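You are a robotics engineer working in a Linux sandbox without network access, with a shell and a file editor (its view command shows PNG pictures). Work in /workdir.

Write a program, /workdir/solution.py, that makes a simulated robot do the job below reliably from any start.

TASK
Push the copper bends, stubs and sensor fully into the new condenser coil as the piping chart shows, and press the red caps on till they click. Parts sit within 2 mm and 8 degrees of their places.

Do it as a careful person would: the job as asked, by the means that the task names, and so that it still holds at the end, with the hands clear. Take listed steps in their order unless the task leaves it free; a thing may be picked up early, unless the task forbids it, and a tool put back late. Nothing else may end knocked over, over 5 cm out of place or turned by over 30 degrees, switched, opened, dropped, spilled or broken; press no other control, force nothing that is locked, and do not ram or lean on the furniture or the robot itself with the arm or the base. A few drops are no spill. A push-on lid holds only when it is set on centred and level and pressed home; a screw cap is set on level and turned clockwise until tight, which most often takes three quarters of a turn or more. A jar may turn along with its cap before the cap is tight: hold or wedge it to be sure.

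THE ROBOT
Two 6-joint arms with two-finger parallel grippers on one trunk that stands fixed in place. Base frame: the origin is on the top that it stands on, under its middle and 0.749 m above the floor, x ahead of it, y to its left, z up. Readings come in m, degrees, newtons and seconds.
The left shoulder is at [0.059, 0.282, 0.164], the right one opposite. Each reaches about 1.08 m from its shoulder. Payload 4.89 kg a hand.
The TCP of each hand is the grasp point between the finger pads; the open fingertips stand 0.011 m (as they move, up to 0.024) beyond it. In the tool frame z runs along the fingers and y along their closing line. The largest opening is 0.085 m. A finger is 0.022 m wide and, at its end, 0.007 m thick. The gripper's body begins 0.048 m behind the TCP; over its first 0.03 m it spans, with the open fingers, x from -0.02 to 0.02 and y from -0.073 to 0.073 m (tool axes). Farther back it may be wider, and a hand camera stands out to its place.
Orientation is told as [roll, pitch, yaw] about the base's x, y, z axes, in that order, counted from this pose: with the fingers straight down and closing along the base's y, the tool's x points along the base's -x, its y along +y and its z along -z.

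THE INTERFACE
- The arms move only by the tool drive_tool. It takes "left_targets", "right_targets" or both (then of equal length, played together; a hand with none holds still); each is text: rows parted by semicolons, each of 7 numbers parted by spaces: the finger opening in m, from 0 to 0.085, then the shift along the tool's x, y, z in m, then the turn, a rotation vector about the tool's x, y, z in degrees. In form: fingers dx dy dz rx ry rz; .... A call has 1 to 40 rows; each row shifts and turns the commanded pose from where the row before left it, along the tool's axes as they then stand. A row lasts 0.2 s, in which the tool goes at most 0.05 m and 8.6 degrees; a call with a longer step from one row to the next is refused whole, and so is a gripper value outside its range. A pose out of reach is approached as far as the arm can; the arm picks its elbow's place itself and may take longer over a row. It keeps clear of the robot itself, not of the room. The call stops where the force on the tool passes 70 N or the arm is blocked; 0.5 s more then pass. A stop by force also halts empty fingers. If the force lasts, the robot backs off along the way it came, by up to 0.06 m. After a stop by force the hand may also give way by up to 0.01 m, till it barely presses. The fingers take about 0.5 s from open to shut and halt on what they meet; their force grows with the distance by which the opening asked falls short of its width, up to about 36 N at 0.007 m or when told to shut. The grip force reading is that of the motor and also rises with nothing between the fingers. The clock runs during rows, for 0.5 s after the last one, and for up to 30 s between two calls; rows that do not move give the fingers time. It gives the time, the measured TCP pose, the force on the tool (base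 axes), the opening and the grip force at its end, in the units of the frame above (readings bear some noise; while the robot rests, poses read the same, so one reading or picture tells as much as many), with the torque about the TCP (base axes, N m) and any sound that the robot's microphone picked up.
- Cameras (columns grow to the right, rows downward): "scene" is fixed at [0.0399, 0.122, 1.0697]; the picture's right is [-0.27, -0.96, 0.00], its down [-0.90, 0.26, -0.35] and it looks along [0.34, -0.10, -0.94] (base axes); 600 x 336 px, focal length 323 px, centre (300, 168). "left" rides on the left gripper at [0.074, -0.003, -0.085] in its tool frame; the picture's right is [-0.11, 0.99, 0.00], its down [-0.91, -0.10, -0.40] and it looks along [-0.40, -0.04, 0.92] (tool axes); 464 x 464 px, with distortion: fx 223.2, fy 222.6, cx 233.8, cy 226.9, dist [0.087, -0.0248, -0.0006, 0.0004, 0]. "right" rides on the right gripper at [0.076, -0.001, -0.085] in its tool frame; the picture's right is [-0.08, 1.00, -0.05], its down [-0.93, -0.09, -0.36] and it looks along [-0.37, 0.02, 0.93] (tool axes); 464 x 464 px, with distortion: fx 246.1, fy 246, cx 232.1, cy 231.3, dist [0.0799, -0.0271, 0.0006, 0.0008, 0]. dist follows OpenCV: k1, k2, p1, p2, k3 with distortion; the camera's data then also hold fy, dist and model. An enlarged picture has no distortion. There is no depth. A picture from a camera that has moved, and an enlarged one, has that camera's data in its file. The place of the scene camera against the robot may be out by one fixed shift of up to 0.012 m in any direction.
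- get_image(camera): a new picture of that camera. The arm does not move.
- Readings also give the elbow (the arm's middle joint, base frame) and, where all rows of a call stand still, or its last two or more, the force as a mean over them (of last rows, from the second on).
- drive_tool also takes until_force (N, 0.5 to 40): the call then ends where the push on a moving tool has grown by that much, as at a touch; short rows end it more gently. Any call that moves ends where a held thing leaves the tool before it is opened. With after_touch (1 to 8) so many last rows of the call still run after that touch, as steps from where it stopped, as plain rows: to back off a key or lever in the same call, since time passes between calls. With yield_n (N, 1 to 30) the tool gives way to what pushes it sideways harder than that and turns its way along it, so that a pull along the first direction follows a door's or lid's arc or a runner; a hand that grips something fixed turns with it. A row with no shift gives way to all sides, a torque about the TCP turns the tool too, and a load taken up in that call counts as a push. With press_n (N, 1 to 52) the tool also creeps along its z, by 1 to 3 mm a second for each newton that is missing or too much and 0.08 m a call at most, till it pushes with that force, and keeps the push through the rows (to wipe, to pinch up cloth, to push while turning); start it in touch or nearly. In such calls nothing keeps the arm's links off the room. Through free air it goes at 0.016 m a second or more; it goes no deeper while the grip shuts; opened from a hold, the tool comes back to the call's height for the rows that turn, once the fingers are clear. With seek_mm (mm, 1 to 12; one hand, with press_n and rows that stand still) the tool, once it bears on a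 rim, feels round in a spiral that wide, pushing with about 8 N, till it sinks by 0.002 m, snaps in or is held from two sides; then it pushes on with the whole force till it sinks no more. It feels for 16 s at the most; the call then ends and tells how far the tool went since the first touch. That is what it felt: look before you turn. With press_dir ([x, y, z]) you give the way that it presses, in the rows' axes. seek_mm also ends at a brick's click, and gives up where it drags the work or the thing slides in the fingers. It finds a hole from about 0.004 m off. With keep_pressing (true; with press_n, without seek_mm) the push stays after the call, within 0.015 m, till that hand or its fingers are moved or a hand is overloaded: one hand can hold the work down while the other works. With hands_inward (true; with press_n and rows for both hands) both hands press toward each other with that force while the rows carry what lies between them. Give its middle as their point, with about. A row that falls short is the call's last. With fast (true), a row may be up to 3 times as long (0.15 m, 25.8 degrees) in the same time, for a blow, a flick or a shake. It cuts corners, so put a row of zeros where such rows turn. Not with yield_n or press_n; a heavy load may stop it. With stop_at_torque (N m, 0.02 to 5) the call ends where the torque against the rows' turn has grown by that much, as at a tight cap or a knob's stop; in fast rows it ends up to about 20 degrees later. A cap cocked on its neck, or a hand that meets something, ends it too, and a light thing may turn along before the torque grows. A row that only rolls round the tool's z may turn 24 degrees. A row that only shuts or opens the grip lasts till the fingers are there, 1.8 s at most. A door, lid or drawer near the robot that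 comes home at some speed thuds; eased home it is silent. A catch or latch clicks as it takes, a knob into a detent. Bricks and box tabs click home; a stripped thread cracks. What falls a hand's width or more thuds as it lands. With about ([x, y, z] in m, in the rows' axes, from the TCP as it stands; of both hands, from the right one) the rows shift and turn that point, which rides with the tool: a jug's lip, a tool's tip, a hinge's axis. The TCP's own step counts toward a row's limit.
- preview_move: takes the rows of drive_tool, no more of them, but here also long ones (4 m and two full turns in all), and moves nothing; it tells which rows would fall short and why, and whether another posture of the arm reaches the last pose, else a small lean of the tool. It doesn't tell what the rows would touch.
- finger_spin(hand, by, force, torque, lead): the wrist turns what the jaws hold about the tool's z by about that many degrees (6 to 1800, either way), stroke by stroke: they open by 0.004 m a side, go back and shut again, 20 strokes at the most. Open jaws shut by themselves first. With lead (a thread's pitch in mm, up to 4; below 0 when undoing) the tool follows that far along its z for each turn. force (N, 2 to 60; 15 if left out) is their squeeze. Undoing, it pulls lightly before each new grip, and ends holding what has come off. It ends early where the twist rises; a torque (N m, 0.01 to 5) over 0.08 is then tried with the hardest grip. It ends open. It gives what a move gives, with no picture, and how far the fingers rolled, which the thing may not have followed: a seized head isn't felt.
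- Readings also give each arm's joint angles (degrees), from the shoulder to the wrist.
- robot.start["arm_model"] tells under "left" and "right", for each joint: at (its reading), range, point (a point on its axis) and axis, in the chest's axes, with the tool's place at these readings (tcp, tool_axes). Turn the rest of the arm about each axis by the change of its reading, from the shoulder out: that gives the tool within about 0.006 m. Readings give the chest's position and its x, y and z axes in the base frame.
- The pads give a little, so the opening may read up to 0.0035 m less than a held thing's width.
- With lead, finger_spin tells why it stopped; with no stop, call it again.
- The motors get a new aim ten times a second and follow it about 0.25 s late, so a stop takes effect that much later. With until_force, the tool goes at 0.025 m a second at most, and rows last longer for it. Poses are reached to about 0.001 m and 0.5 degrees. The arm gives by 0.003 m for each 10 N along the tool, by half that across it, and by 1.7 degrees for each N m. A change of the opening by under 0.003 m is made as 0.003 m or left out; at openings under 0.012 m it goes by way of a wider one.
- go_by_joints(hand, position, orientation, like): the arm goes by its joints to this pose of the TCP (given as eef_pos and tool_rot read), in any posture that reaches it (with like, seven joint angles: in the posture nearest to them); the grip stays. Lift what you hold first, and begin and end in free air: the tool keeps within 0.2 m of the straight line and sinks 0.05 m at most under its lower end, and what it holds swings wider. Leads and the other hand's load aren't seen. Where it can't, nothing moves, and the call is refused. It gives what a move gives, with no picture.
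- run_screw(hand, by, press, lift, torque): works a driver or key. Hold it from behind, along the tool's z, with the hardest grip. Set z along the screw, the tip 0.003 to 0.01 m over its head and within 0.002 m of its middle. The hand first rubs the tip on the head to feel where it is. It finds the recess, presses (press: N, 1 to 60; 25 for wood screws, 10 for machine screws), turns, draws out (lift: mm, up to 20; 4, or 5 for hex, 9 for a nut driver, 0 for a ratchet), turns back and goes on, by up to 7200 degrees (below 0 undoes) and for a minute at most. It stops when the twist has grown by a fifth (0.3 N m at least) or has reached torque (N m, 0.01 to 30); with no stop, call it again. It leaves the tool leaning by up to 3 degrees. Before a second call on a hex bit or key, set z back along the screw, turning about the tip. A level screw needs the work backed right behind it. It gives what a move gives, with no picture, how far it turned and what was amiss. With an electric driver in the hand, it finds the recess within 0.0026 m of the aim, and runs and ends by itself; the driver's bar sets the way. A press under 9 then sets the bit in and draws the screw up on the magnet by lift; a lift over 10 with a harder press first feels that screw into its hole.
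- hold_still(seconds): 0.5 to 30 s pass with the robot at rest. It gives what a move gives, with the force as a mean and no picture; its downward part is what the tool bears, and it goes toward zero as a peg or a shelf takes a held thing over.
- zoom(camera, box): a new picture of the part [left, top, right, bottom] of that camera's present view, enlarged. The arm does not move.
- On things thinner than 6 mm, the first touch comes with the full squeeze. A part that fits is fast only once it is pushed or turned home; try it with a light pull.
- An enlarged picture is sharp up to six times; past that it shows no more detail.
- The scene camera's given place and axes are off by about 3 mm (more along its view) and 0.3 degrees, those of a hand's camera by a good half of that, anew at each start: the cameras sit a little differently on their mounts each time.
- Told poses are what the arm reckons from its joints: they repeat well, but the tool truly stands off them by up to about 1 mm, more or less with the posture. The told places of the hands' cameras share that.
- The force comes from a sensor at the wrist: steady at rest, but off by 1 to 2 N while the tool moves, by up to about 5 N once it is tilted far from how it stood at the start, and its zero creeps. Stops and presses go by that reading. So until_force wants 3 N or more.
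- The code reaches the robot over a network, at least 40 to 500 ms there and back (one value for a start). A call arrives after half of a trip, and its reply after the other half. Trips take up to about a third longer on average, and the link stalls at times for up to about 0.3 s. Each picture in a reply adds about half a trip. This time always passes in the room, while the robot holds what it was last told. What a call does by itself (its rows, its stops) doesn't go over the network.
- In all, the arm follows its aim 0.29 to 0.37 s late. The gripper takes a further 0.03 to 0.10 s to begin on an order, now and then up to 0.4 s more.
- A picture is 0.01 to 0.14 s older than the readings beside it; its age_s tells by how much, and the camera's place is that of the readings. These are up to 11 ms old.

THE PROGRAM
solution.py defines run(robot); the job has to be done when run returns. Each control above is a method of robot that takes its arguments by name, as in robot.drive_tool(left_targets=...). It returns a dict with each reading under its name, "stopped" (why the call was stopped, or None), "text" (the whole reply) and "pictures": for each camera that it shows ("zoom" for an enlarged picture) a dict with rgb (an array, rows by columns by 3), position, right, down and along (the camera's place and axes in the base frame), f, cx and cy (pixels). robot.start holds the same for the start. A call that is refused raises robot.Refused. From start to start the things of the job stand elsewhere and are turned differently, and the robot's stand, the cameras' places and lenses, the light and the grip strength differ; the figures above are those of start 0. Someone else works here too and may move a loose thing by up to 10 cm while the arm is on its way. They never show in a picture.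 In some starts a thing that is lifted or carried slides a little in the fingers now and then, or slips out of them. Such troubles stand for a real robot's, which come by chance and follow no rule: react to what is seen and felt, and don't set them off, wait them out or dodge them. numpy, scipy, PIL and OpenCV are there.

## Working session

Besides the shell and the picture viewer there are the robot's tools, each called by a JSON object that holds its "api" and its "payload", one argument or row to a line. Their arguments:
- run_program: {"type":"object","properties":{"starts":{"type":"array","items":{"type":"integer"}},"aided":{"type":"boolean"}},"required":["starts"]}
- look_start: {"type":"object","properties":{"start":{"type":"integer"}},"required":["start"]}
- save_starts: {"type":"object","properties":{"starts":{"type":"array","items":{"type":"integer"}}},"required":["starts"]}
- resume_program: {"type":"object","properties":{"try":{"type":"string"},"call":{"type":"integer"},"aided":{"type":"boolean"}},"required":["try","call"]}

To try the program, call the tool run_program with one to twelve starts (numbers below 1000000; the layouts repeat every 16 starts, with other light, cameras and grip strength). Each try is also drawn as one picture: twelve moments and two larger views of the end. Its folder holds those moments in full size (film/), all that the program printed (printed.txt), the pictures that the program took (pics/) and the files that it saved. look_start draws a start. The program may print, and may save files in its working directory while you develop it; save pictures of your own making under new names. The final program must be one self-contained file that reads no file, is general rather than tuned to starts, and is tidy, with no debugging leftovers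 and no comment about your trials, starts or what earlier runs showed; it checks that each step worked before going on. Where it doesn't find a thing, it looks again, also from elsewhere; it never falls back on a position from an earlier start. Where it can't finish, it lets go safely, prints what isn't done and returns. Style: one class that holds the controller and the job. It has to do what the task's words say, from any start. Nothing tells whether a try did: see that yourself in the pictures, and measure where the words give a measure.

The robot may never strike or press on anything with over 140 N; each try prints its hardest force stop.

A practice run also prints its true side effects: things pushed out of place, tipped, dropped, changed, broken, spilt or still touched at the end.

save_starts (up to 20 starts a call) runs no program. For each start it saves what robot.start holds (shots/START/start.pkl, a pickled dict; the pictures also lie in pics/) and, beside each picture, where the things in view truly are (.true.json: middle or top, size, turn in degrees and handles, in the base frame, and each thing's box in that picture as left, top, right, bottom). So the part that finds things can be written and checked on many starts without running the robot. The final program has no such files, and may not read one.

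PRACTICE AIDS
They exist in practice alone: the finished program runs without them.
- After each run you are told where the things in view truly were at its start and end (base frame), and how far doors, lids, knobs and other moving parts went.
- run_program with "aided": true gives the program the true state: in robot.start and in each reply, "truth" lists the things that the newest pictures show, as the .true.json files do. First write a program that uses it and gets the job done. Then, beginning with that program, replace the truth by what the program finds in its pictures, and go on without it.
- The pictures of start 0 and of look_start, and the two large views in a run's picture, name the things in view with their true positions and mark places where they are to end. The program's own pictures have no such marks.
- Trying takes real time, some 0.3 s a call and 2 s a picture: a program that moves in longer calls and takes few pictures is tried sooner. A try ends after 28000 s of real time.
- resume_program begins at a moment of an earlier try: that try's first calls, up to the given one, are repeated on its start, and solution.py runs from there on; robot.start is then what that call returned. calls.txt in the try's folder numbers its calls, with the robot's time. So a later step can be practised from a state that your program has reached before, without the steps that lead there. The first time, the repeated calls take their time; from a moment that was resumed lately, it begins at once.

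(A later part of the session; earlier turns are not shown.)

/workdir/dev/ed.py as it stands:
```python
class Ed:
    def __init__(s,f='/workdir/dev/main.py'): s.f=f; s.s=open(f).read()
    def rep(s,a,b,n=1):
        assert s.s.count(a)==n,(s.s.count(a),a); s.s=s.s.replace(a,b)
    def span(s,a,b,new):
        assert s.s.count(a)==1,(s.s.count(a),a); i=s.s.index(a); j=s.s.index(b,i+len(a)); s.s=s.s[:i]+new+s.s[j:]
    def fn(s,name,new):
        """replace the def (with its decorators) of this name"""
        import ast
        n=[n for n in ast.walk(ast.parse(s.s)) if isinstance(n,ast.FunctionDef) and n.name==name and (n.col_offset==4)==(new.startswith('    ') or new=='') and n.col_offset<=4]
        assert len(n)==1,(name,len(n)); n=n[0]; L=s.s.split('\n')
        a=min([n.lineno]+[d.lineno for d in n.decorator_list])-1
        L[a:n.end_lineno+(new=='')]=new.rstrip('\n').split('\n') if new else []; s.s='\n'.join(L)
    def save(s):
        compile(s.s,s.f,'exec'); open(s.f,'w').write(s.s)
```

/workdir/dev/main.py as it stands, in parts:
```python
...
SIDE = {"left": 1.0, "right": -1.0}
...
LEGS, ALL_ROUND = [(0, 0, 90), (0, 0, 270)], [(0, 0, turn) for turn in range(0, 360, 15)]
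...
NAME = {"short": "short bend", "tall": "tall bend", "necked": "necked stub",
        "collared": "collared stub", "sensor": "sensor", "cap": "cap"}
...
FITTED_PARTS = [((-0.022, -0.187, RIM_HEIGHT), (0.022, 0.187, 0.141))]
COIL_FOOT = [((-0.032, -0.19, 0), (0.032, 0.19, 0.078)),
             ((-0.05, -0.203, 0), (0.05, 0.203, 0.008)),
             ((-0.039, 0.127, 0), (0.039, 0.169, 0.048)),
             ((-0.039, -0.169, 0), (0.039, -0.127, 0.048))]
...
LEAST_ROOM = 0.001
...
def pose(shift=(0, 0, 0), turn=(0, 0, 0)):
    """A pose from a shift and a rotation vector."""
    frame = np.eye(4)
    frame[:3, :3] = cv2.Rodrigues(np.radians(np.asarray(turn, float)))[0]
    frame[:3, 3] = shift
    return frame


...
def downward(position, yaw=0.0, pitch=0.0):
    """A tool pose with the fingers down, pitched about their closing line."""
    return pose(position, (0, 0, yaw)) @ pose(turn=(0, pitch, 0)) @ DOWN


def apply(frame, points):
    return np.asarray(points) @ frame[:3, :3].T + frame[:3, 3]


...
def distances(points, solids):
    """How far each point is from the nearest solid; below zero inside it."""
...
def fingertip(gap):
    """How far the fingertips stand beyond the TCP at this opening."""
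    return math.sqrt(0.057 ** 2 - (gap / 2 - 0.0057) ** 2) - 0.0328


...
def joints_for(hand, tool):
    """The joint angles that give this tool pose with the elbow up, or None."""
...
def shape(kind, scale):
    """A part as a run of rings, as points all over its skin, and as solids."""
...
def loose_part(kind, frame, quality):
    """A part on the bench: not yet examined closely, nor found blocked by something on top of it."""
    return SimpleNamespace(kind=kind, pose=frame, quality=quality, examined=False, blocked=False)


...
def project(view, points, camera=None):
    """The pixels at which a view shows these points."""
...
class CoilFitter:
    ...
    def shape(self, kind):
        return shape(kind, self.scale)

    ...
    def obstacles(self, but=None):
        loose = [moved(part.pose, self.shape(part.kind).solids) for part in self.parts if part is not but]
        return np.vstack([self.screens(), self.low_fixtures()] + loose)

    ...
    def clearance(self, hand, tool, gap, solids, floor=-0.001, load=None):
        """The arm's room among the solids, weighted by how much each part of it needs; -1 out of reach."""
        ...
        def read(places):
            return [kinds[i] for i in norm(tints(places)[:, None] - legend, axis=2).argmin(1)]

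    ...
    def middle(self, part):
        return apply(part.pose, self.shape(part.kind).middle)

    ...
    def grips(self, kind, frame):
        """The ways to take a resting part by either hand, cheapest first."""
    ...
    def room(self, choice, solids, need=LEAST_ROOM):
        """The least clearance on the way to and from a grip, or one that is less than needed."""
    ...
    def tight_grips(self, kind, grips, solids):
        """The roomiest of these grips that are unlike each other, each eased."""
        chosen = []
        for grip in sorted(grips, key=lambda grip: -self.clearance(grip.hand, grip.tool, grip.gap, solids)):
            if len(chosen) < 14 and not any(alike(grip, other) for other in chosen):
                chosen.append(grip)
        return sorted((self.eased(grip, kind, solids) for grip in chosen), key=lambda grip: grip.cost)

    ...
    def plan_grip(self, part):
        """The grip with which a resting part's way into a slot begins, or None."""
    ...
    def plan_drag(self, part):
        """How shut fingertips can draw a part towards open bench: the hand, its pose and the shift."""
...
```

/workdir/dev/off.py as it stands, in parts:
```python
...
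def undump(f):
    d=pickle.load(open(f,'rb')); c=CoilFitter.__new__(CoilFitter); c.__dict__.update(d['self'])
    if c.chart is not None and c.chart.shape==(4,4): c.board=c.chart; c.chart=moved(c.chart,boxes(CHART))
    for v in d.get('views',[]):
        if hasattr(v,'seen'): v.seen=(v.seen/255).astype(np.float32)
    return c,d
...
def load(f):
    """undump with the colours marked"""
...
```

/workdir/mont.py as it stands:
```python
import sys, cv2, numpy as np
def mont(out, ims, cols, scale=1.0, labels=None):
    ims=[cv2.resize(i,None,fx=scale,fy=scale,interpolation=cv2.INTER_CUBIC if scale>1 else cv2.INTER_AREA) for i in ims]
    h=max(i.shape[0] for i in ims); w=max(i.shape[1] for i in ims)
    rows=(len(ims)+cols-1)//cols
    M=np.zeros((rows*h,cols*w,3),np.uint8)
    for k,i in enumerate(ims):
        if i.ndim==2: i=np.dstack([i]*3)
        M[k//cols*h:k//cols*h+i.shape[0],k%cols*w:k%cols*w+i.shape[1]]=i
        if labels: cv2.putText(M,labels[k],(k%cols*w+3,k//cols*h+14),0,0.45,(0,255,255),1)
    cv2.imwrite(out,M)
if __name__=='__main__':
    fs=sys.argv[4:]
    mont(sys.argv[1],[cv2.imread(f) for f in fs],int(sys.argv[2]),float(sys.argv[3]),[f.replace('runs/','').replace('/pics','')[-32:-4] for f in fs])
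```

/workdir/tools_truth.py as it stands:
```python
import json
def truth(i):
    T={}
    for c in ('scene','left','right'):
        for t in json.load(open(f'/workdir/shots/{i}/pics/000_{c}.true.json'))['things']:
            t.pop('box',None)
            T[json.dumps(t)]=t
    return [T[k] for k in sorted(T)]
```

```bash
cd /workdir && sed -n 489,613p dev/main.py; sed -n 1410,1600p dev/main.py; cat dev/show.py; ls runs/050_start122/*.pkl | tail -8
```

```text
    def shape(self, kind):
        return shape(kind, self.scale)

    def screens(self):
        """What stands high enough to hide a part, apart from the arms."""
        solids = [trunk()] + [arm_base(hand) for hand in SIDE]
        if self.coil:
            solids += [moved(self.work, boxes(np.array(COIL_TOP) * self.scale)),
                       moved(self.work, boxes(TALL_FIXTURES))]
        else:
            solids.append(boxes([((0.56, -2, 0), (1, 2, 2)), ((0.35, -2, 0), (1, 2, 0.29))]))
        if self.chart is not None:
            solids.append(self.chart)
        elif self.coil:
            solids.append(moved(self.work, boxes([((0.17, -0.4, 0), (0.4, 0.4, 0.12)),
                                                  ((0.22, -0.4, 0), (0.4, 0.4, 0.28))])))
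        solids += [moved(self.work @ slot.pose, self.shape(slot.kind).solids)
                   for slot in self.slots if slot.filled]
        return np.vstack(solids)

    def low_fixtures(self, rack=RACK):
        things = (((0, 0, 0), COIL_FOOT), ((-0.105, 0, 0), HOLDER),
                  ((0.0175, 0.305, 0), rack), ((0.0175, -0.305, 0), rack))
        return np.vstack([moved(self.work @ pose(place), boxes(np.array(corners) * self.scale))
                          for place, corners in things] + [boxes(ARM_PLATES)])

    def bench(self):
        return boxes([((-1, -2, -1), (2, 2, self.work[2, 3]))])

    def obstacles(self, but=None):
        loose = [moved(part.pose, self.shape(part.kind).solids) for part in self.parts if part is not but]
        return np.vstack([self.screens(), self.low_fixtures()] + loose)

    def arm_solids(self, hand):
        """The whole arm as it stands now; the last solid is its camera."""
        frames = arm_frames(hand, self.joints(hand))
        return np.vstack([moved(frame, link) for frame, link in zip(frames, link_solids())]
                         + [moved(self.tool(hand), hand_solids(self.gap[hand]))])

    def clearance(self, hand, tool, gap, solids, floor=-0.001, load=None):
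        """The arm's room among the solids, weighted by how much each part of it needs; -1 out of reach."""
        spheres = hand_balls(gap) if load is None else np.vstack([hand_balls(gap), load])
        lowest = (apply(tool, spheres[:, :3])[:, 2] - spheres[:, 3]).min() - self.work[2, 3]
        joints = joints_for(hand, tool) if lowest > floor else None
        if joints is None:
            return -1.0
        shoulder, elbow, wrist, _ = arm_frames(hand, joints)
        upper_arm = np.vstack([arm_base(hand), moved(shoulder, link_solids()[0])])
        forearm = padded(moved(elbow, link_solids()[1]), 0.007)
        solids = np.vstack([solids, parking(OTHER[hand], self.pan_limit[OTHER[hand]]).solids])
        return min(spacing(tool, spheres, np.vstack([solids, forearm])),
                   spacing(elbow, link_balls()[1], solids),
                   spacing(wrist, link_balls()[2], np.vstack([solids, upper_arm, self.bench()])),
                   3 * spacing(shoulder, link_balls()[0], trunk()),
                   3 * spacing(tool, HAND_GUARD, upper_arm) - max(gap - 0.035, 0),
                   5 * lowest + 0.0025,
                   0.015 * min(ELBOW_LIMIT - joints[2], joints[0] - self.pan_limit[hand]))

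    def apart(self, hand, tool):
        """How much nearer the arm at this pose may come to the other one as it stands; -1 out of reach."""
        other, joints = padded(self.arm_solids(OTHER[hand]), ARMS_APART), joints_for(hand, tool)
        if joints is None:
            return -1.0
        links = zip(arm_frames(hand, joints), link_balls() + [hand_balls(self.gap[hand])])
        return min(spacing(frame, spheres, other) for frame, spheres in links)

    def load(self, hand):
        """What the hand carries, as spheres in the tool frame."""
        if self.held is None or hand != self.worker:
            return None
        return balls(moved(self.held.pose, self.shape(self.held.kind).solids))

    @staticmethod
    def sweep(hand, start, end):
        """Tool poses, a row apart, along the straight way between two sets of joint angles."""
        probe = [arm_frames(hand, joints)[3] for joints in np.linspace(start, end, 7)]
        steps = [inv(a) @ b for a, b in zip(probe, probe[1:])]
        rows = 6 * max(max(norm(step[:3, 3]) / 0.043, norm(turn_of(step)) / 7.8) for step in steps)
        return [arm_frames(hand, joints)[3] for joints in np.linspace(start, end, int(rows) + 2)[1:]]

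    @staticmethod
    def effort(start, end):
        return norm((end - start) * [1.3, 1.2, 1.0, 0.5, 0.8, 0.6]) / 100

    def outset(self, hand):
        """Where a way begins: at the hand's aim, or back within the joints' range if it has left that."""
        if joints_for(hand, self.aim[hand]) is not None:
            return self.aim[hand]
        return arm_frames(hand, np.clip(self.joints(hand), JOINT_RANGE[0] + 1, JOINT_RANGE[1] - 1))[3]

    def route(self, hand, goal, detours=0):
        """The shortest clear way to the goal through raised poses and random detours, or None."""
        solids = np.vstack([self.obstacles(), padded(self.arm_solids(OTHER[hand]), ARMS_APART)])
        start, gap, load = self.outset(hand), self.gap[hand], self.load(hand)

        def room_at(tool, floor):
            return min(self.clearance(hand, tool, gap, solids, floor, load), self.apart(hand, tool))

        def clear(tool):
            need = min(room - 0.2 * abs(room) + 0.12 * norm(tool[:3, 3] - end[:3, 3]) for end, room in ends)
            return room_at(tool, 0.02) > min(need, 0.025)

        ends = [(end, room_at(end, -1)) for end in (start, goal)]
        if joints_for(hand, start) is None or ends[1][1] <= 0:
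            return None
        stops = [raised(end, height) for end in (start, goal) for height in (0.06, 0.13, 0.22)]
        stops += [pose(np.array([x, y * SIDE[hand], 0.36]) - end[:3, 3]) @ end
                  for x, y in ((0.38, 0.2), (0.4, 0.5)) for end in (start, goal, DOWN)]
        stops += [pose(self.random.normal((0, 0, 0.05), 0.06)) @ end @ pose(turn=self.random.normal(0, 12, 3))
                  for end in (start, goal) * detours]
        nodes = [joints_for(hand, tool) for tool in [start, goal] + list(filter(clear, stops))]
        ways, queue = {}, [(0.0, 0.0, 0, 0)]
        while queue and 1 not in ways:
            _, cost, node, before = heapq.heappop(queue)
            if node in ways:
                continue
            leg = self.sweep(hand, nodes[before], nodes[node]) if node else []
            if all(map(clear, leg)):
                ways[node] = ways.get(before, []) + leg
                for after, joints in enumerate(nodes):
                    total = cost + self.effort(nodes[node], joints) + 0.03
                    heapq.heappush(queue, (total + self.effort(joints, nodes[1]), total, after, node))
        return ways.get(1)

    # ------------------------------------------------------------------ moving
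    # ------------------------------------------------------------------ choosing grips

    def grips(self, kind, frame):
        """The ways to take a resting part by either hand, cheapest first."""
        found = []
        for cost, hold, point, width in holds(kind, self.scale):
            tool = frame @ hold
            if abs(tool[2, 1]) > 0.35 or tool[2, 2] > -0.45:
                continue
            cost += 3 * (1 + tool[2, 2]) + 3 * abs(tool[2, 1])
            for hand in SIDE:
                joints = joints_for(hand, tool)
                if joints is not None:
                    strain = abs(joints[5] - joints[0]) / 300 + max(75 - joints[2], 0) / 12
                    on_its_side = SIDE[hand] * (tool[1, 3] + self.work[1, 3] / 2)
                    price = cost + strain - 3 * on_its_side + 0.3 * (hand != self.worker)
                    grip = SimpleNamespace(hand=hand, tool=tool, hold=inv(hold), point=point, drift=(0, 0),
                                           width=width, gap=round(width + JAW_SPARE, 3))
                    grip.cost = price + 3 * sum(alike(grip, other) for other in self.tried)
                    found.append(grip)
        return sorted(found, key=lambda grip: grip.cost)

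    @staticmethod
    def way_out(choice):
        """Poses on the way up from a grip: between the jaws at first, then drifting as it says."""
        start = 0.012 * (np.array([0, 0, 1]) - choice.tool[2, 1] * choice.tool[:3, 1])
        return [choice.tool] + [pose(start + height * np.r_[choice.drift, 1]) @ choice.tool
                                for height in (0, 0.012, 0.028, 0.048)]

    def room(self, choice, solids, need=LEAST_ROOM):
        """The least clearance on the way to and from a grip, or one that is less than needed."""
        joints = joints_for(choice.hand, choice.tool)
        least = -1.0 if joints is None else 0.002 * abs(joints - JOINT_RANGE).min()
        for tool in self.way_out(choice):
            if least >= need:
                least = min(least, self.clearance(choice.hand, tool, choice.gap, solids))
        return least

    def eased(self, grip, kind, solids):
        """The grip turned and shifted a little, to where it has most room."""
        pad, pinch = pose(apply(grip.hold, grip.point)), pose(grip.point)
        on_a_round = kind not in SPAN or grip.point[0] != 0
        limits = [20 * on_a_round, 10, 0.003, 0.8, 0.8]

        def altered(amounts):
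            spin, pitch, aside, *drift = np.tanh(amounts) * limits
            hold = (pad @ pose((aside, 0, 0), (0, pitch, 0)) @ inv(pad) @ grip.hold
                    @ pinch @ pose(turn=(0, 0, spin)) @ inv(pinch))
            changes = {"tool": grip.tool @ grip.hold @ inv(hold), "hold": hold, "drift": drift}
            return SimpleNamespace(**{**vars(grip), **changes})

        def crowding(amounts):
            way = self.way_out(altered(amounts))
            rooms = [self.clearance(grip.hand, tool, grip.gap, solids) for tool in way]
            return np.logaddexp.reduce(np.array(rooms) / -0.001) + 0.02 * amounts @ amounts

        simplex = np.vstack([np.zeros(5), 0.4 * np.eye(5)])
        return altered(minimize(crowding, simplex[0], method="Nelder-Mead",
                                options={"initial_simplex": simplex, "maxfev": 120}).x)

    def tight_grips(self, kind, grips, solids):
        """The roomiest of these grips that are unlike each other, each eased."""
        chosen = []
        for grip in sorted(grips, key=lambda grip: -self.clearance(grip.hand, grip.tool, grip.gap, solids)):
            if len(chosen) < 14 and not any(alike(grip, other) for other in chosen):
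                chosen.append(grip)
        return sorted((self.eased(grip, kind, solids) for grip in chosen), key=lambda grip: grip.cost)

    def cheapest(self, choices, solids, need=LEAST_ROOM, usable=None):
        """Of choices sorted by cost, the best once lack of room is counted in; None if none fits."""
        best, least = None, np.inf
        for choice in choices:
            if choice.cost >= least:
                break
            room = self.room(choice, solids, need)
            cost = choice.cost + 3 * max(1 - room / 0.008, 0) ** 2
            if room >= need and cost < least and (usable is None or usable(choice)):
                best, least = choice, cost
        return best

    def placings(self, grip, targets, lean):
        """The tool poses that put a gripped part at these (cost, pose, slot), cheapest first."""
        found, offset = [], inv(grip.hold)
        for cost, frame, slot in targets:
            tool = raised(frame @ offset, 0 if slot else 0.002)
            steep = -tool[2, 2] > math.cos(math.radians(lean)) and abs(tool[2, 1]) < 0.2
            joints = joints_for(grip.hand, tool) if steep else None
            if joints is not None:
                price = cost + abs(joints[5] - joints[0]) / 200 + abs(joints[4] - 90) / 60
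                found.append(SimpleNamespace(hand=grip.hand, tool=tool, pose=frame, slot=slot, cost=price,
                                             drift=(0, 0), gap=round(grip.width + 0.007, 3)))
        return sorted(found, key=lambda placing: placing.cost)

    def way_in(self, search, grip, need=LEAST_ROOM):
        """How a part so gripped goes into an open slot, or None."""
        targets = [(-6 * SIDE[grip.hand] * slot.pose[1, 3], self.seat(grip.hand, slot) @ spin, slot)
                   for slot in self.open_slots(search.kind) for spin in self.shape(search.kind).spins]
        return self.cheapest(self.placings(grip, targets, 56), search.solids, need)

    def free_spots(self, solids):
        """A few roomy places on the bench, each with the room round it."""
        spots = apply(self.work, lattice(np.arange(-0.14, 0.25, 0.02), np.arange(-0.36, 0.41, 0.02), 0))
        worth, found = np.minimum(distances(spots, solids), 0.09), []
        worth[norm(abs(spots[:, :2]) - abs(SHOULDER[:2]), axis=1) < 0.27] = 0
        while worth.max() > 0.04 and len(found) < 6:
            found.append((spots[worth.argmax()], worth.max()))
            worth[norm(spots - found[-1][0], axis=1) < 0.12] = 0
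        return found

    def leading_on(self, search, choices, need, key, onward):
        """The cheapest choice from which there is a way onward; each key is looked into only once."""
        def usable(choice):
            if key(choice) not in search.known:
                search.known[key(choice)] = onward(choice)
            return search.known[key(choice)]

        hopeful = (choice for choice in choices if search.known.get(key(choice), True))
        return self.cheapest(hopeful, search.solids, need, usable)

    def way_down(self, search, grip, moves, need=LEAST_ROOM):
        """How to set a gripped part on free bench, so many moves from its slot (0: anyhow), or None."""
        kind, body = search.kind, self.shape(search.kind)
        if moves == 0:
            height = max(apply(grip.hold, body.skin)[:, 2].max(), fingertip(0) + 0.002)
            stances = [pose((0, 0, height), turn) @ DOWN @ grip.hold for turn in ALL_ROUND[::2]]
        else:
            stances = [pose(turn=turn) for turn in ALL_ROUND[::2]]
            stances += [lying @ spin for lying in self.stances(kind, 45)[-8:] for spin in body.spins]
        here = self.aim[grip.hand][:3, 3]
        targets = [(norm(spot - here) - 20 * room - 4 * stance[2, 2], pose(spot) @ stance, None)
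                   for spot, room in search.spots for stance in stances]

        def onward(rest):
            return moves == 0 or self.way_up(search, self.grips(kind, rest.pose), moves, search.spare)

        return self.leading_on(search, self.placings(grip, targets, 68), need,
                               lambda rest: (moves, signature(kind, rest.pose)), onward)

    def way_up(self, search, grips, moves, need=LEAST_ROOM):
        """The best of the grips from which a resting part gets into a slot in so many moves, or None."""
        def onward(grip):
            if moves == 1:
                return self.way_in(search, grip, search.spare / 3)
            return self.way_down(search, grip, moves - 1, search.spare)

        return self.leading_on(search, grips, need,
                               lambda grip: (moves, signature(search.kind, grip.hold), grip.hand), onward)

    def searches(self, kind, solids):
        """Searches for a way into a slot, with their numbers of moves: first those with room to spare."""
        roomy, tight = (SimpleNamespace(kind=kind, solids=solids, spots=self.free_spots(solids),
                                        spare=spare, known={}) for spare in (0.0075, 0.003))
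        return (roomy, 1), (roomy, 2), (tight, 1), (roomy, 3), (tight, 2)

    def plan_grip(self, part):
        """The grip with which a resting part's way into a slot begins, or None."""
        solids, grips = self.obstacles(but=part), self.grips(part.kind, part.pose)
        searches = self.searches(part.kind, solids)
        best = self.way_up(searches[0][0], grips, 1, 0.003)
        if best is None:
            grips = sorted(grips + self.tight_grips(part.kind, grips, solids), key=lambda grip: grip.cost)
        for search, moves in searches:
            best = best or self.way_up(search, grips, moves)
        return best

    def plan_drag(self, part):
        """How shut fingertips can draw a part towards open bench: the hand, its pose and the shift."""
        solids, skin = self.obstacles(but=part), apply(part.pose, self.shape(part.kind).skin[::5])

        def crowding(shift):
            gaps = [distances(skin + share * shift, solids).min() for share in (0.2, 0.4, 0.7, 1)]
            headroom = distances(skin + shift + [0, 0, 0.08], solids).min()
            return -20 * min(min(gaps) + 0.001, 0) - min(gaps[-1], 0.02) - headroom

        offsets = skin - skin[:, None]
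        overtopped = ((norm(offsets[..., :2], axis=2) < 0.01) & (offsets[..., 2] > 0.001)).any(1)
        touches, crest = [], skin[~overtopped]
        for lean in np.linspace(0, 60, 3000):
            towards, yaw = self.random.uniform(0, 360, 2)
            leaning = pose(self.random.choice(crest), (0, 0, towards)) @ pose(turn=(lean, 0, 0))
            tool = leaning @ downward((0, 0, 0), yaw)
            touches.append(tool @ pose((*np.tanh(10 * tool[2, :2]) * [0.011, 0.007], -fingertip(0))))
        touches = [(hand, tool) for tool in touches for hand in SIDE
                   if self.clearance(hand, tool, 0, solids) > 0.003]
        for shift in sorted((pose(turn=turn)[:3, 0] * 0.04 for turn in ALL_ROUND), key=crowding)[:6]:
            for hand, tool in touches:
                if all(self.clearance(hand, pose(share * step) @ tool, 0, solids) > 0.003
                       for share in (1, 0.5) for step in (shift, shift + [0, 0, 0.04])):
                    return hand, tool, shift
        raise RuntimeError(f"the {NAME[part.kind]} cannot be reached where it is")

"""show.py pkl... : views with the fitted outline and masks"""
from off import *
CROP=float(os.environ.get('CROP',.065))
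def panels(c,d,r=None,masks=True,size=300):
    r=r or d['result']; out=[]
    for v in d['views']:
        im=v.rgb[...,::-1].copy()
        pts=project(v,apply(r.pose,c.outline(r.kind,r.pose,v)[0]))
        for q in pts[::2]: cv2.circle(im,tuple(int(x) for x in q),1,(0,255,0),-1)
        out.append(im)
        if masks:
            m=np.dstack([v.blue,v.warm,v.red*v.warm])*200+(1-v.seen[...,None])*55
            out.append(m.astype(np.uint8))
        ctr=pts.mean(0); k=size/(CROP*pixels_per_metre(v,r.pose[:3,3])); A=np.array([[k,0,size/2-k*ctr[0]],[0,k,size/2-k*ctr[1]]])
        out[-1]=cv2.warpAffine(out[-1],A,(size,size)); out[-2]=cv2.warpAffine(v.rgb[...,::-1].copy(),A,(size,size))
        for q in pts[::2]@A[:,:2].T+A[:,2]:
            for j in (-1,-2): cv2.circle(out[j],tuple(int(x+.5) for x in q),0,(255,255,255),-1)
    return out
if __name__=='__main__':
    ims=[];lab=[]
    for a in sys.argv[1:]:
        run,s,k=a.split(':'); f=glob.glob(f'/workdir/runs/{int(run):03d}_start{s}/{int(k):03d}_*.pkl')[0]
        c,d=load(f)
        if os.environ.get('REFIT') and '_fit' in f: d['result']=c.fit_resting(d['point'],d['views'])
        if os.environ.get('REFIT') and '_held' in f: d['result']=c.fit_held(d['views'])
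        P=panels(c,d)[:4]; ims+=P; lab+=[a+' %s %.2f'%(d['result'].kind,d['result'].quality)]*len(P)
    mont('/workdir/pics/a.png',ims,4,labels=lab)
runs/050_start122/114_fit.pkl
runs/050_start122/115_fit.pkl
runs/050_start122/116_setback.pkl
runs/050_start122/117_survey.pkl
runs/050_start122/118_fit.pkl
runs/050_start122/119_fit.pkl
runs/050_start122/120_setback.pkl
runs/050_start122/121_crash.pkl
```

```bash
cd /workdir/dev && python3 show.py 050:122:119; sed -n 155,247p main.py
```

```text
def boxes(corners, radius=0.0):
    """Solids, one a row: three axes, middle, half sizes and the radius of a skin round the box."""
    low, high = np.array(corners, float).transpose(1, 0, 2)
    return np.c_[np.tile(np.eye(3).ravel(), (len(low), 1)), (low + high) / 2, abs(high - low) / 2,
                 np.full(len(low), radius)]


def rod(start, end, radius, half_width=0.0):
    """A round-ended solid between two points, which may be widened along x."""
    start, end = np.asarray(start, float), np.asarray(end, float)
    z = unit(end - start)
    y = unit(np.array([0, z[2], -z[1]])) if abs(z[0]) < 0.9999 else np.array([0.0, 1.0, 0.0])
    x = [y[1] * z[2] - y[2] * z[1], y[2] * z[0], -y[1] * z[0]]
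    sizes = [half_width, 0, norm(end - start) / 2, radius]
    return np.concatenate([x, y, z, (start + end) / 2, sizes])[None]


def moved(frame, solids):
    axes = solids[:, :9].reshape(-1, 3, 3) @ frame[:3, :3].T
    return np.hstack([axes.reshape(-1, 9), apply(frame, solids[:, 9:12]), solids[:, 12:]])


def padded(solids, margin):
    return np.c_[solids[:, :15], solids[:, 15] + margin]


def distances(points, solids):
    """How far each point is from the nearest solid; below zero inside it."""
    axes = solids[:, :9].reshape(-1, 3, 3).transpose(1, 0, 2)
    local = axes @ points.T - (axes * solids[:, 9:12]).sum(2)[..., None]
    beyond = abs(local) - solids[:, 12:15].T[..., None]
    outside = np.sqrt((np.maximum(beyond, 0) ** 2).sum(0)) + np.minimum(beyond.max(0), 0)
    return (outside - solids[:, 15:]).min(0)


def spacing(frame, spheres, solids):
    """The least distance from spheres (x, y, z, radius) that ride on a frame to the solids."""
    return (distances(apply(frame, spheres[:, :3]), solids) - spheres[:, 3]).min()


def crossed(eye, rays, solids):
    """Which rays from the eye meet one of the solids."""
    hit = np.zeros(rays.shape[:-1], bool)
    for solid in solids:
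        axes, half = solid[:9].reshape(3, 3), solid[12:15] + solid[15]
        slope = 1 / (axes @ rays.reshape(-1, 3).T + 1e-12)
        middle, spread = (axes @ (solid[9:12] - eye))[:, None] * slope, half[:, None] * abs(slope)
        enter, leave = (middle - spread).max(0), (middle + spread).min(0)
        hit |= ((enter < leave) & (enter > 0)).reshape(hit.shape)
    return hit


def balls(solids):
    """Spheres that stand for the solids in tests of clearance."""
    found = []
    for solid in solids:
        step = max(1.3 * solid[15], 0.007)
        ticks = [np.linspace(-half, half, math.ceil(2 * half / step) + 1) for half in solid[12:15]]
        points = lattice(*ticks) @ solid[:9].reshape(3, 3) + solid[9:12]
        found.append(np.c_[points, np.full(len(points), solid[15])])
    return np.vstack(found)


def fingertip(gap):
    """How far the fingertips stand beyond the TCP at this opening."""
    return math.sqrt(0.057 ** 2 - (gap / 2 - 0.0057) ** 2) - 0.0328


def finger_solids(gap):
    tip, y = fingertip(gap), gap / 2
    one = boxes([((-0.011, y, tip - 0.037), (0.011, y + 0.007, tip)),
                 ((-0.0075, y + 0.007, tip - 0.04), (0.0075, y + 0.0135, tip - 0.0065))])
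    return np.vstack([one, moved(MIRROR["left"], one)])


@lru_cache(None)
def hand_solids(gap):
    """The gripper in the tool frame; the last solid is its camera."""
    tip, y = fingertip(gap), gap / 2
    knuckle = (0, 0.057 + 0.14 * gap, -0.063 - 0.3 * gap)
    links = np.vstack([rod((0, y + 0.007, tip - 0.044), (0, 0.013, -0.078), 0.007, 0.0125),
                       rod((0, y + 0.025, tip - 0.049), knuckle, 0.008, 0.008)])
    return np.vstack([finger_solids(gap), links, moved(MIRROR["left"], links),
                      boxes([((-0.003, -0.026, -0.1), (0.003, 0.026, -0.066))], 0.018),
                      rod((0, 0, -0.125), (0, 0, -0.265), 0.046),
                      boxes([((-0.047, -0.008, -0.115), (-0.04, 0.008, -0.092))], 0.016),
                      rod((0.05, 0, -0.115), (0.082, 0, -0.099), 0.027)])


@lru_cache(None)
def hand_balls(gap):
    return balls(hand_solids(gap))
```

View /workdir/pics/a.png

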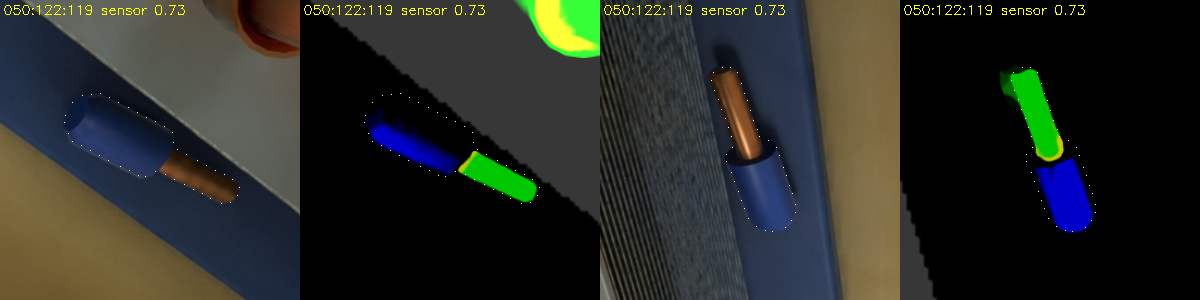

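```bash
cd /workdir/dev && cat off.py | head -40; cat > t50.py <<'EOF'
from off import *
import time
c,d=load('/workdir/runs/050_start122/120_setback.pkl')
part=[p for p in c.parts if p.kind=='sensor' and norm(c.middle(p)[:2]-[.367,-.091])<.01][0]
W=inv(c.work)
print('part', np.round((W@part.pose)[:3],4), 'scale', c.scale, 'chart', apply(W,c.chart[0,9:12]))
print([(p.kind, np.round(apply(W,c.middle(p)),3)) for p in c.parts])
solids=c.obstacles(but=part); skin=apply(part.pose,c.shape('sensor').skin[::5])
offsets = skin - skin[:, None]
overtopped = ((norm(offsets[..., :2], axis=2) < 0.01) & (offsets[..., 2] > 0.001)).any(1)
crest=skin[~overtopped]; T=[]
t=time.time()
for lean in np.linspace(0, 60, 3000):
    towards, yaw = c.random.uniform(0, 360, 2)
    leaning = pose(c.random.choice(crest), (0, 0, towards)) @ pose(turn=(lean, 0, 0))
    tool = leaning @ downward((0, 0, 0), yaw)
    tool=tool @ pose((*np.tanh(10 * tool[2, :2]) * [0.011, 0.007], -fingertip(0)))
    for h in SIDE: T.append((c.clearance(h,tool,0,solids),h,tool,lean))
print(time.time()-t)
T.sort(key=lambda x:-x[0])
def crowding(shift):
    gaps = [distances(skin + share * shift, solids).min() for share in (0.2, 0.4, 0.7, 1)]
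    headroom = distances(skin + shift + [0, 0, 0.08], solids).min()
    return -20 * min(min(gaps) + 0.001, 0) - min(gaps[-1], 0.02) - headroom
S=sorted((pose(turn=turn)[:3, 0] * 0.04 for turn in ALL_ROUND), key=crowding)[:10]
print([np.round(W[:3,:3]@s,3)[:2] for s in S])
for r,h,tool,lean in T[:12]:
    print('%.4f'%r,h,'%.0f'%lean,np.round((W@tool)[:3,2],2),np.round((W@tool)[:3,0],2),np.round(joints_for(h,tool)),[round(1000*min(c.clearance(h, pose(share * step) @ tool, 0, solids) for share in (1, 0.5) for step in (s, s + [0, 0, 0.04]))) for s in S])
g=c.grips('sensor',part.pose); tg=c.tight_grips('sensor',g,solids)
print(sorted([round(1000*c.room(x,solids,-1),1) for x in tg])[::-1])
EOF
python3 t50.py
```

```text
import sys, os; os.environ['OMP_NUM_THREADS']='1'; os.environ['OPENBLAS_NUM_THREADS']='1'
sys.path[:0]=['/workdir/dev','/workdir']
import pickle, glob, time, json
import main as M
from main import *
from mont import mont
from tools_truth import truth
np.set_printoptions(precision=4, suppress=True, linewidth=220)
def mm(v): return np.round(np.asarray(v) * 1000, 1)
KN={"short return bend":"short","tall crossover bend":"tall","necked liquid stub":"necked","collared gas stub":"collared","blue coil sensor":"sensor","red dust cap":"cap"}
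def layout(i):
    P=[]
    for s in range(i%16,56,16):
        for t in truth(s):
            if t['name'] in KN and all(norm(np.array(t['centre'])-p['centre'])>.01 for p in P): P.append(t)
    return P
def fresh(s):
    return CoilFitter(SimpleNamespace(start=pickle.load(open(f'/workdir/shots/{s}/start.pkl','rb'))))
def undump(f):
    d=pickle.load(open(f,'rb')); c=CoilFitter.__new__(CoilFitter); c.__dict__.update(d['self'])
    if c.chart is not None and c.chart.shape==(4,4): c.board=c.chart; c.chart=moved(c.chart,boxes(CHART))
    for v in d.get('views',[]):
        if hasattr(v,'seen'): v.seen=(v.seen/255).astype(np.float32)
    return c,d
_W={}
def balances(f):
    dd=os.path.dirname(f)
    if dd not in _W:
        L=[undump(g) for g in sorted(glob.glob(dd+'/*_coil.pkl'))]; L=[(c,d) for c,d in L if d['rim'] is not None]
        B={(h,'zoom'):c.tone_of(d['views']) for h,(c,d) in zip(('right','left'),L)}
        c,d=undump(sorted(glob.glob(dd+'/*_survey.pkl'))[0])
        for h in SIDE: B[h,'whole']=c.tone_of([v for v in d['views'] if abs(c.lens[h].focal[0]-v.focal[0])<.01][:2])
        _W[dd]=B
    return _W[dd]
def load(f):
    """undump with the colours marked"""
    c,d=undump(f); c.random=np.random.default_rng(0)
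    if not getattr(c,'tone',None): c.tone=balances(f)
    if '_survey' in f:
        for v in d['views']: c.mark_parts(v,v.camera[:3,3]*[1,1,0]+[.075,0,0],*c.tone[min(SIDE,key=lambda h:abs(c.lens[h].focal[0]-v.focal[0])),'whole'])
part [[ 0.991   0.0231  0.1321  0.0334]
 [ 0.1326 -0.0231 -0.9909  0.0774]
 [-0.0198  0.9995 -0.0259  0.014 ]] scale 0.9908217528569452 chart [0.2496 0.056  0.1357]
[('necked', array([-0.108,  0.005,  0.022])), ('cap', array([-0.095, -0.134,  0.008])), ('necked', array([-0.053,  0.538,  0.006])), ('sensor', array([0.009, 0.594, 0.01 ])), ('sensor', array([0.036, 0.057, 0.013])), ('cap', array([0.116, 0.015, 0.012])), ('cap', array([-0.074,  0.496,  0.009])), ('necked', array([-0.053,  0.591,  0.006])), ('necked', array([-0.082,  0.514,  0.022]))]
6.787957668304443
[array([0.04 , 0.003]), array([ 0.039, -0.007]), array([0.038, 0.013]), array([ 0.036, -0.017]), array([0.033, 0.023]), array([ 0.03 , -0.026]), array([0.026, 0.03 ]), array([ 0.023, -0.033]), array([0.017, 0.036]), array([ 0.013, -0.038])]
-0.0006 left 51 [-0.39 -0.68 -0.62] [ 0.75 -0.63  0.21] [ 26.  31. 114. 135.  39. 151.] [10, 11, 12, 13, 12, 12, 11, 11, 8, 6]
-0.0006 right 51 [-0.39 -0.68 -0.62] [ 0.75 -0.63  0.21] [ 36.  37.  91.  78. 105. -86.] [10, 11, 12, 13, 12, 12, 11, 11, 8, 6]
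-0.0008 right 55 [-0.64  0.51 -0.57] [0.23 0.84 0.49] [  5.  23. 119.  98.  53.  85.] [-33, -32, -31, -29, -27, -24, -21, -17, -14, -9]
-0.0019 left 55 [-0.43  0.7  -0.57] [0.72 0.65 0.25] [ 50.  61.  45.  52. 100. -79.] [-1000, -1000, 1, -1000, 3, -1000, 3, -1000, 2, -1000]
-0.0019 right 55 [-0.43  0.7  -0.57] [0.72 0.65 0.25] [  0.  18. 132. 117.  43. 120.] [5, 7, 4, 10, 3, 11, 3, 9, 2, 5]
-0.0022 left 51 [-0.56  0.54 -0.63] [-0.55 -0.81 -0.2 ] [ 46.  57.  53.  58.  91. 104.] [-14, -15, -12, -14, -7, -10, -1, -5, 7, 1]
-0.0022 right 51 [-0.56  0.54 -0.63] [-0.55 -0.81 -0.2 ] [  6.  21. 123. 107.  51. -64.] [-7, -6, -5, -3, -1, 2, 5, 9, 7, 4]
-0.0023 left 45 [-0.49 -0.51 -0.71] [ 0.48 -0.84  0.26] [ 29.  32. 105. 118.  48. 131.] [14, 14, 14, 13, 12, 11, 11, 9, 6, 4]
-0.0023 right 45 [-0.49 -0.51 -0.71] [ 0.48 -0.84  0.26] [ 32.  33.  95.  83.  97. -75.] [14, 14, 14, 13, 12, 11, 11, 9, 6, 4]
-0.0023 right 58 [-0.58  0.62 -0.53] [0.67 0.73 0.12] [  3.  23. 123. 103.  47. 118.] [-24, -23, -22, -20, -18, -15, -12, -8, -5, 0]
-0.0025 left 52 [-0.53 -0.58 -0.62] [-0.57  0.79 -0.24] [ 28.  34. 104. 115.  42. -47.] [-5, -4, -3, -1, 1, 4, 7, 9, 6, 4]
-0.0025 right 52 [-0.53 -0.58 -0.62] [-0.57  0.79 -0.24] [ 32.  37.  91.  76.  99. 101.] [-5, -4, -3, -1, 1, 4, 7, 9, 6, 4]
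[np.float64(-0.6), np.float64(-0.6), np.float64(-1.3), np.float64(-1.3), np.float64(-7.7), np.float64(-7.7), np.float64(-11.3), np.float64(-11.3), np.float64(-11.4), np.float64(-11.4), np.float64(-11.9), np.float64(-11.9), np.float64(-11.9), np.float64(-11.9)]
```

```bash
cd /workdir/dev && cat > t51.py <<'EOF'
from off import *
ims=[]
for f in sorted(glob.glob('/workdir/runs/050_start122/*_fit.pkl')):
    c,d=undump(f)
    if norm(d['point'][:2]-[.367,-.091])>.02 or len(d['views'])<3: continue
    for v in d['views'][1:]:
        im=cv2.convertScaleAbs(v.rgb[...,::-1].copy(),alpha=1.8)
        for x,col in ((.024,(255,255,0)),(.028,(0,255,0)),(.032,(0,0,255)),(.05,(0,255,255))):
            for q in project(v,apply(c.work,np.array([[x,y,.008] for y in np.arange(0,.12,.004)])*c.scale)): cv2.circle(im,tuple(int(a+.5) for a in q),1,col,-1)
        print(f[-12:],apply(inv(c.work),v.camera[:3,3]),im.shape); ims.append(im)
o=np.hstack([cv2.resize(i,(600,600)) for i in ims[-2:]]); cv2.imwrite('/workdir/pics/a.png',o)
EOF
python3 t51.py; python3 -c "
from off import *
print([t for t in truth(0) if 'coil' in t['name'] and 'sensor' not in t['name']])"
```

```text
/048_fit.pkl [0.1025 0.1874 0.212 ] (464, 464, 3)
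/048_fit.pkl [0.196  0.0172 0.2003] (464, 464, 3)
/051_fit.pkl [ 0.1424 -0.0548  0.2107] (464, 464, 3)
/051_fit.pkl [0.1467 0.0608 0.2389] (464, 464, 3)
/057_fit.pkl [ 0.0468 -0.1316  0.2674] (464, 464, 3)
/057_fit.pkl [ 0.1673 -0.0084  0.2109] (464, 464, 3)
/119_fit.pkl [0.1036 0.1871 0.2124] (464, 464, 3)
/119_fit.pkl [0.1956 0.0171 0.2002] (464, 464, 3)
[]
```

View /workdir/pics/a.png

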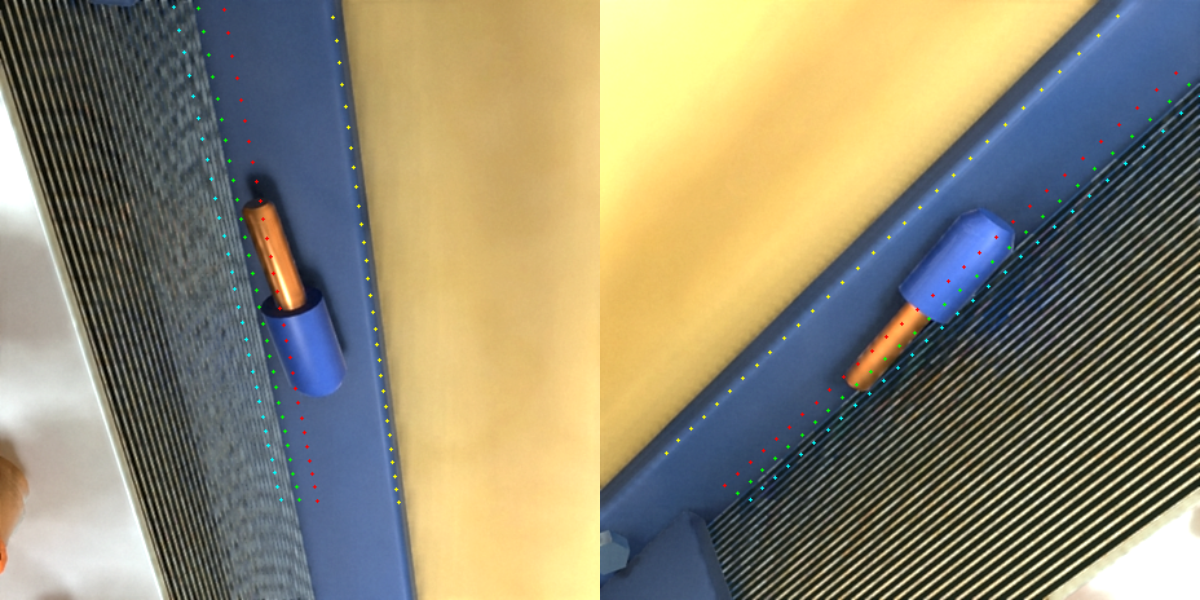

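```bash
cd /workdir/dev && sed -n 110,116p main.py; sed -n 1097,1107p main.py; cat > t52.py <<'EOF'
from off import *
import sys, collections
from multiprocessing import Pool
if len(sys.argv)>1: M.COIL_FOOT[0]=((-float(sys.argv[1]), -0.19, 0), (float(sys.argv[1]), 0.19, 0.078))
def one(i):
    r=np.random.default_rng(i)
    run=['050_start122','050_start125','050_start32','050_start39'][i%4]
    c,d=load(sorted(glob.glob(f'/workdir/runs/{run}/*_setback.pkl'))[-1])
    kind=['sensor','cap','necked','collared','short'][i%5]
    order=['short','tall','necked','collared','sensor','cap']
    for s in c.slots: s.filled=s.home=order.index(s.kind)<order.index(kind)
    c.tried=[]; c.held=None
    side=r.choice([-1,1]); y=r.uniform(-.1,.1); yaw=r.choice([0,180])+r.normal(0,12)
    T=pose(turn=(0,0,yaw))@pose(turn=(90,0,0)); sk=apply(T,c.shape(kind).skin)
    T=pose((side*(0.03*c.scale+r.uniform(0,.004))-side*(side*sk[:,0]).min(), y-sk[:,1].mean(), .008*c.scale-sk[:,2].min()))@T
    part=loose_part(kind,c.work@T,.8); c.parts=[part]
    t=time.time()
    if c.plan_grip(part): res='grip'
    else:
        try: c.plan_drag(part); res='drag'
        except RuntimeError: res='NONE'
    return kind,int(side),res,time.time()-t
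if __name__=='__main__':
    R=Pool(2).map(one,range(60))
    C=collections.Counter(x[:3] for x in R)
    for k in sorted(C): print(k,C[k])
    print('max t',max(x[3] for x in R))
EOF
timeout 560 python3 t52.py 0.03
```

```text
STILL = (0, 0, 0, 0, 0, 0)
LEAST_ROOM = 0.001
PRESS_FORCES = (51, 56, 61)
SEATED_WITHIN = 0.0012


    def laid(self, kind, rotation):
        """The pose of a part so turned that touches the ground, its middle above the origin."""
        frame = rotation @ pose(-self.shape(kind).middle)
        return raised(frame, -apply(frame, self.shape(kind).rings)[..., 2].min())

    def stances(self, kind, step=15):
        """The poses in which a part can stand or lie on the bench."""
        turns = [(0, yaw) for yaw in range(0, 180, step)] if kind in SPAN else [(0, 0), (180, 0)]
        turns += [(90, yaw) for yaw in range(0, 360, step)]
        return [self.laid(kind, pose(turn=(0, 0, yaw)) @ pose(turn=(tilt, 0, 0))) for tilt, yaw in turns]

('cap', -1, 'drag') 4
('cap', -1, 'grip') 3
('cap', 1, 'grip') 5
('collared', -1, 'NONE') 1
('collared', -1, 'grip') 2
('collared', 1, 'drag') 1
('collared', 1, 'grip') 8
('necked', -1, 'drag') 4
('necked', -1, 'grip') 1
('necked', 1, 'NONE') 2
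('necked', 1, 'drag') 3
('necked', 1, 'grip') 2
('sensor', -1, 'drag') 2
('sensor', 1, 'NONE') 5
('sensor', 1, 'drag') 3
('sensor', 1, 'grip') 2
('short', -1, 'drag') 5
('short', -1, 'grip') 1
('short', 1, 'drag') 6
max t 18.971322059631348
```

```bash
cd /workdir/dev && cmp main.py main_v15.py && python3 - <<'EOF'
from ed import Ed
e = Ed()
e.rep('COIL_FOOT = [((-0.032, -0.19, 0), (0.032, 0.19, 0.078)),', 'COIL_FOOT = [((-0.03, -0.19, 0), (0.03, 0.19, 0.078)),')
e.rep('''    def plan_drag(self, part):
''', '''    def touches(self, skin, solids):
        """Ways to lay the shut fingertips on top of these points, with their room; the steepest first."""
        offsets = skin - skin[:, None]
        crest = skin[~((norm(offsets[..., :2], axis=2) < 0.01) & (offsets[..., 2] > 0.001)).any(1)]
        found = []

        def add(angles):
            lean, towards, yaw = angles
            leaning = pose(self.random.choice(crest), (0, 0, towards)) @ pose(turn=(lean, 0, 0))
            tool = leaning @ downward((0, 0, 0), yaw)
            tool = tool @ pose((*np.tanh(10 * tool[2, :2]) * [0.011, 0.007], -fingertip(0)))
            for hand in SIDE:
                room = self.clearance(hand, tool, 0, solids)
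                found.append(SimpleNamespace(hand=hand, tool=tool, angles=angles, room=room))

        for angles in self.random.uniform(0, (60, 360, 360), (3000, 3)):
            add(angles)
        for spread in (8, 4):
            for touch in sorted(found, key=lambda touch: -touch.room)[:40] * 20:
                add(self.random.normal(touch.angles, spread))
        return sorted(found, key=lambda touch: touch.angles[0])

    def plan_drag(self, part):
''')
s = open('main.py').read()
a = s.index('        offsets = skin - skin[:, None]\n        overtopped')
b = s.index('        raise RuntimeError(f"the {NAME[part.kind]} cannot be reached')
e.rep(s[a:b], '''        touches = self.touches(skin, solids)
        shifts = sorted((pose(turn=turn)[:3, 0] * 0.04 for turn in ALL_ROUND), key=crowding)[:6]
        for need, shift, touch in itertools.product((0.003, LEAST_ROOM), shifts, touches):
            way = (pose(share * step) @ touch.tool
                   for share in (1, 0.5) for step in (shift, shift + [0, 0, 0.04]))
            if touch.room > need and all(self.clearance(touch.hand, tool, 0, solids) > need for tool in way):
                return touch.hand, touch.tool, shift
''')
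e.save()
EOF
awk 'length>110' main.py; timeout 560 python3 t52.py; ls -la ../runs/050_start122/04[3-9]*.pkl; ls
```

```text
('cap', -1, 'drag') 4
('cap', -1, 'grip') 3
('cap', 1, 'grip') 5
('collared', -1, 'drag') 1
('collared', -1, 'grip') 2
('collared', 1, 'drag') 1
('collared', 1, 'grip') 8
('necked', -1, 'drag') 4
('necked', -1, 'grip') 1
('necked', 1, 'drag') 5
('necked', 1, 'grip') 2
('sensor', -1, 'drag') 2
('sensor', 1, 'drag') 8
('sensor', 1, 'grip') 2
('short', -1, 'drag') 5
('short', -1, 'grip') 1
('short', 1, 'drag') 6
max t 19.137673377990723
-rw-r--r-- 1 agent agent  8629038 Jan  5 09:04 ../runs/050_start122/043_fit.pkl
-rw-r--r-- 1 agent agent  8629466 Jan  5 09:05 ../runs/050_start122/044_held.pkl
-rw-r--r-- 1 agent agent    16611 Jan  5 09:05 ../runs/050_start122/045_setback.pkl
-rw-r--r-- 1 agent agent 51694296 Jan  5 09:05 ../runs/050_start122/046_survey.pkl
-rw-r--r-- 1 agent agent  8629613 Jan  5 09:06 ../runs/050_start122/047_fit.pkl
-rw-r--r-- 1 agent agent 12936001 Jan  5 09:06 ../runs/050_start122/048_fit.pkl
-rw-r--r-- 1 agent agent    16539 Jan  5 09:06 ../runs/050_start122/049_setback.pkl
base.py
blue.npy
blue.py
blue2.py
build.sh
c1.py
c2.py
cand.py
chartw.py
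chartw2.py
corner.py
cover.py
decoy.py
drops.py
e1.py
e2.py
e3.py
e4.py
ed.py
exp_press.py
expsum.py
feat.py
feat2.py
fin.py
fing.py
h1.py
h2.pk
h2.py
h3.py
h4.py
h5.py
h6.py
h7.py
h8.pk
h8.py
h9.py
hooks.py
lay.pkl
lg.sh
main.py
main_v1.py
main_v10.py
main_v11.py
main_v12.py
main_v13.py
main_v14.py
main_v15.py
main_v2.py
main_v3.py
main_v4.py
main_v5.py
main_v6.py
main_v7.py
main_v8.py
main_v9.py
mklay.py
mkres.py
off.py
ortho.py
p1.py
p2.py
pic.py
red.py
reg.py
reg0.py
reg_h.pk
reg_new.pk
reg_old.pk
regc.py
regh.py
resume_tail.py
show.py
show2.py
show3.py
sim.py
simx.py
spot.py
sum.sh
t1.py
t10.py
t11.py
t12.py
t2.py
t3.py
t4.py
t5.py
t50.py
t51.py
t52.py
t6.py
t7.py
t8.py
t9.py
u.py
votes.py
w1.py
w2.py
why.py
why2.py
x1.py
x2.py
```

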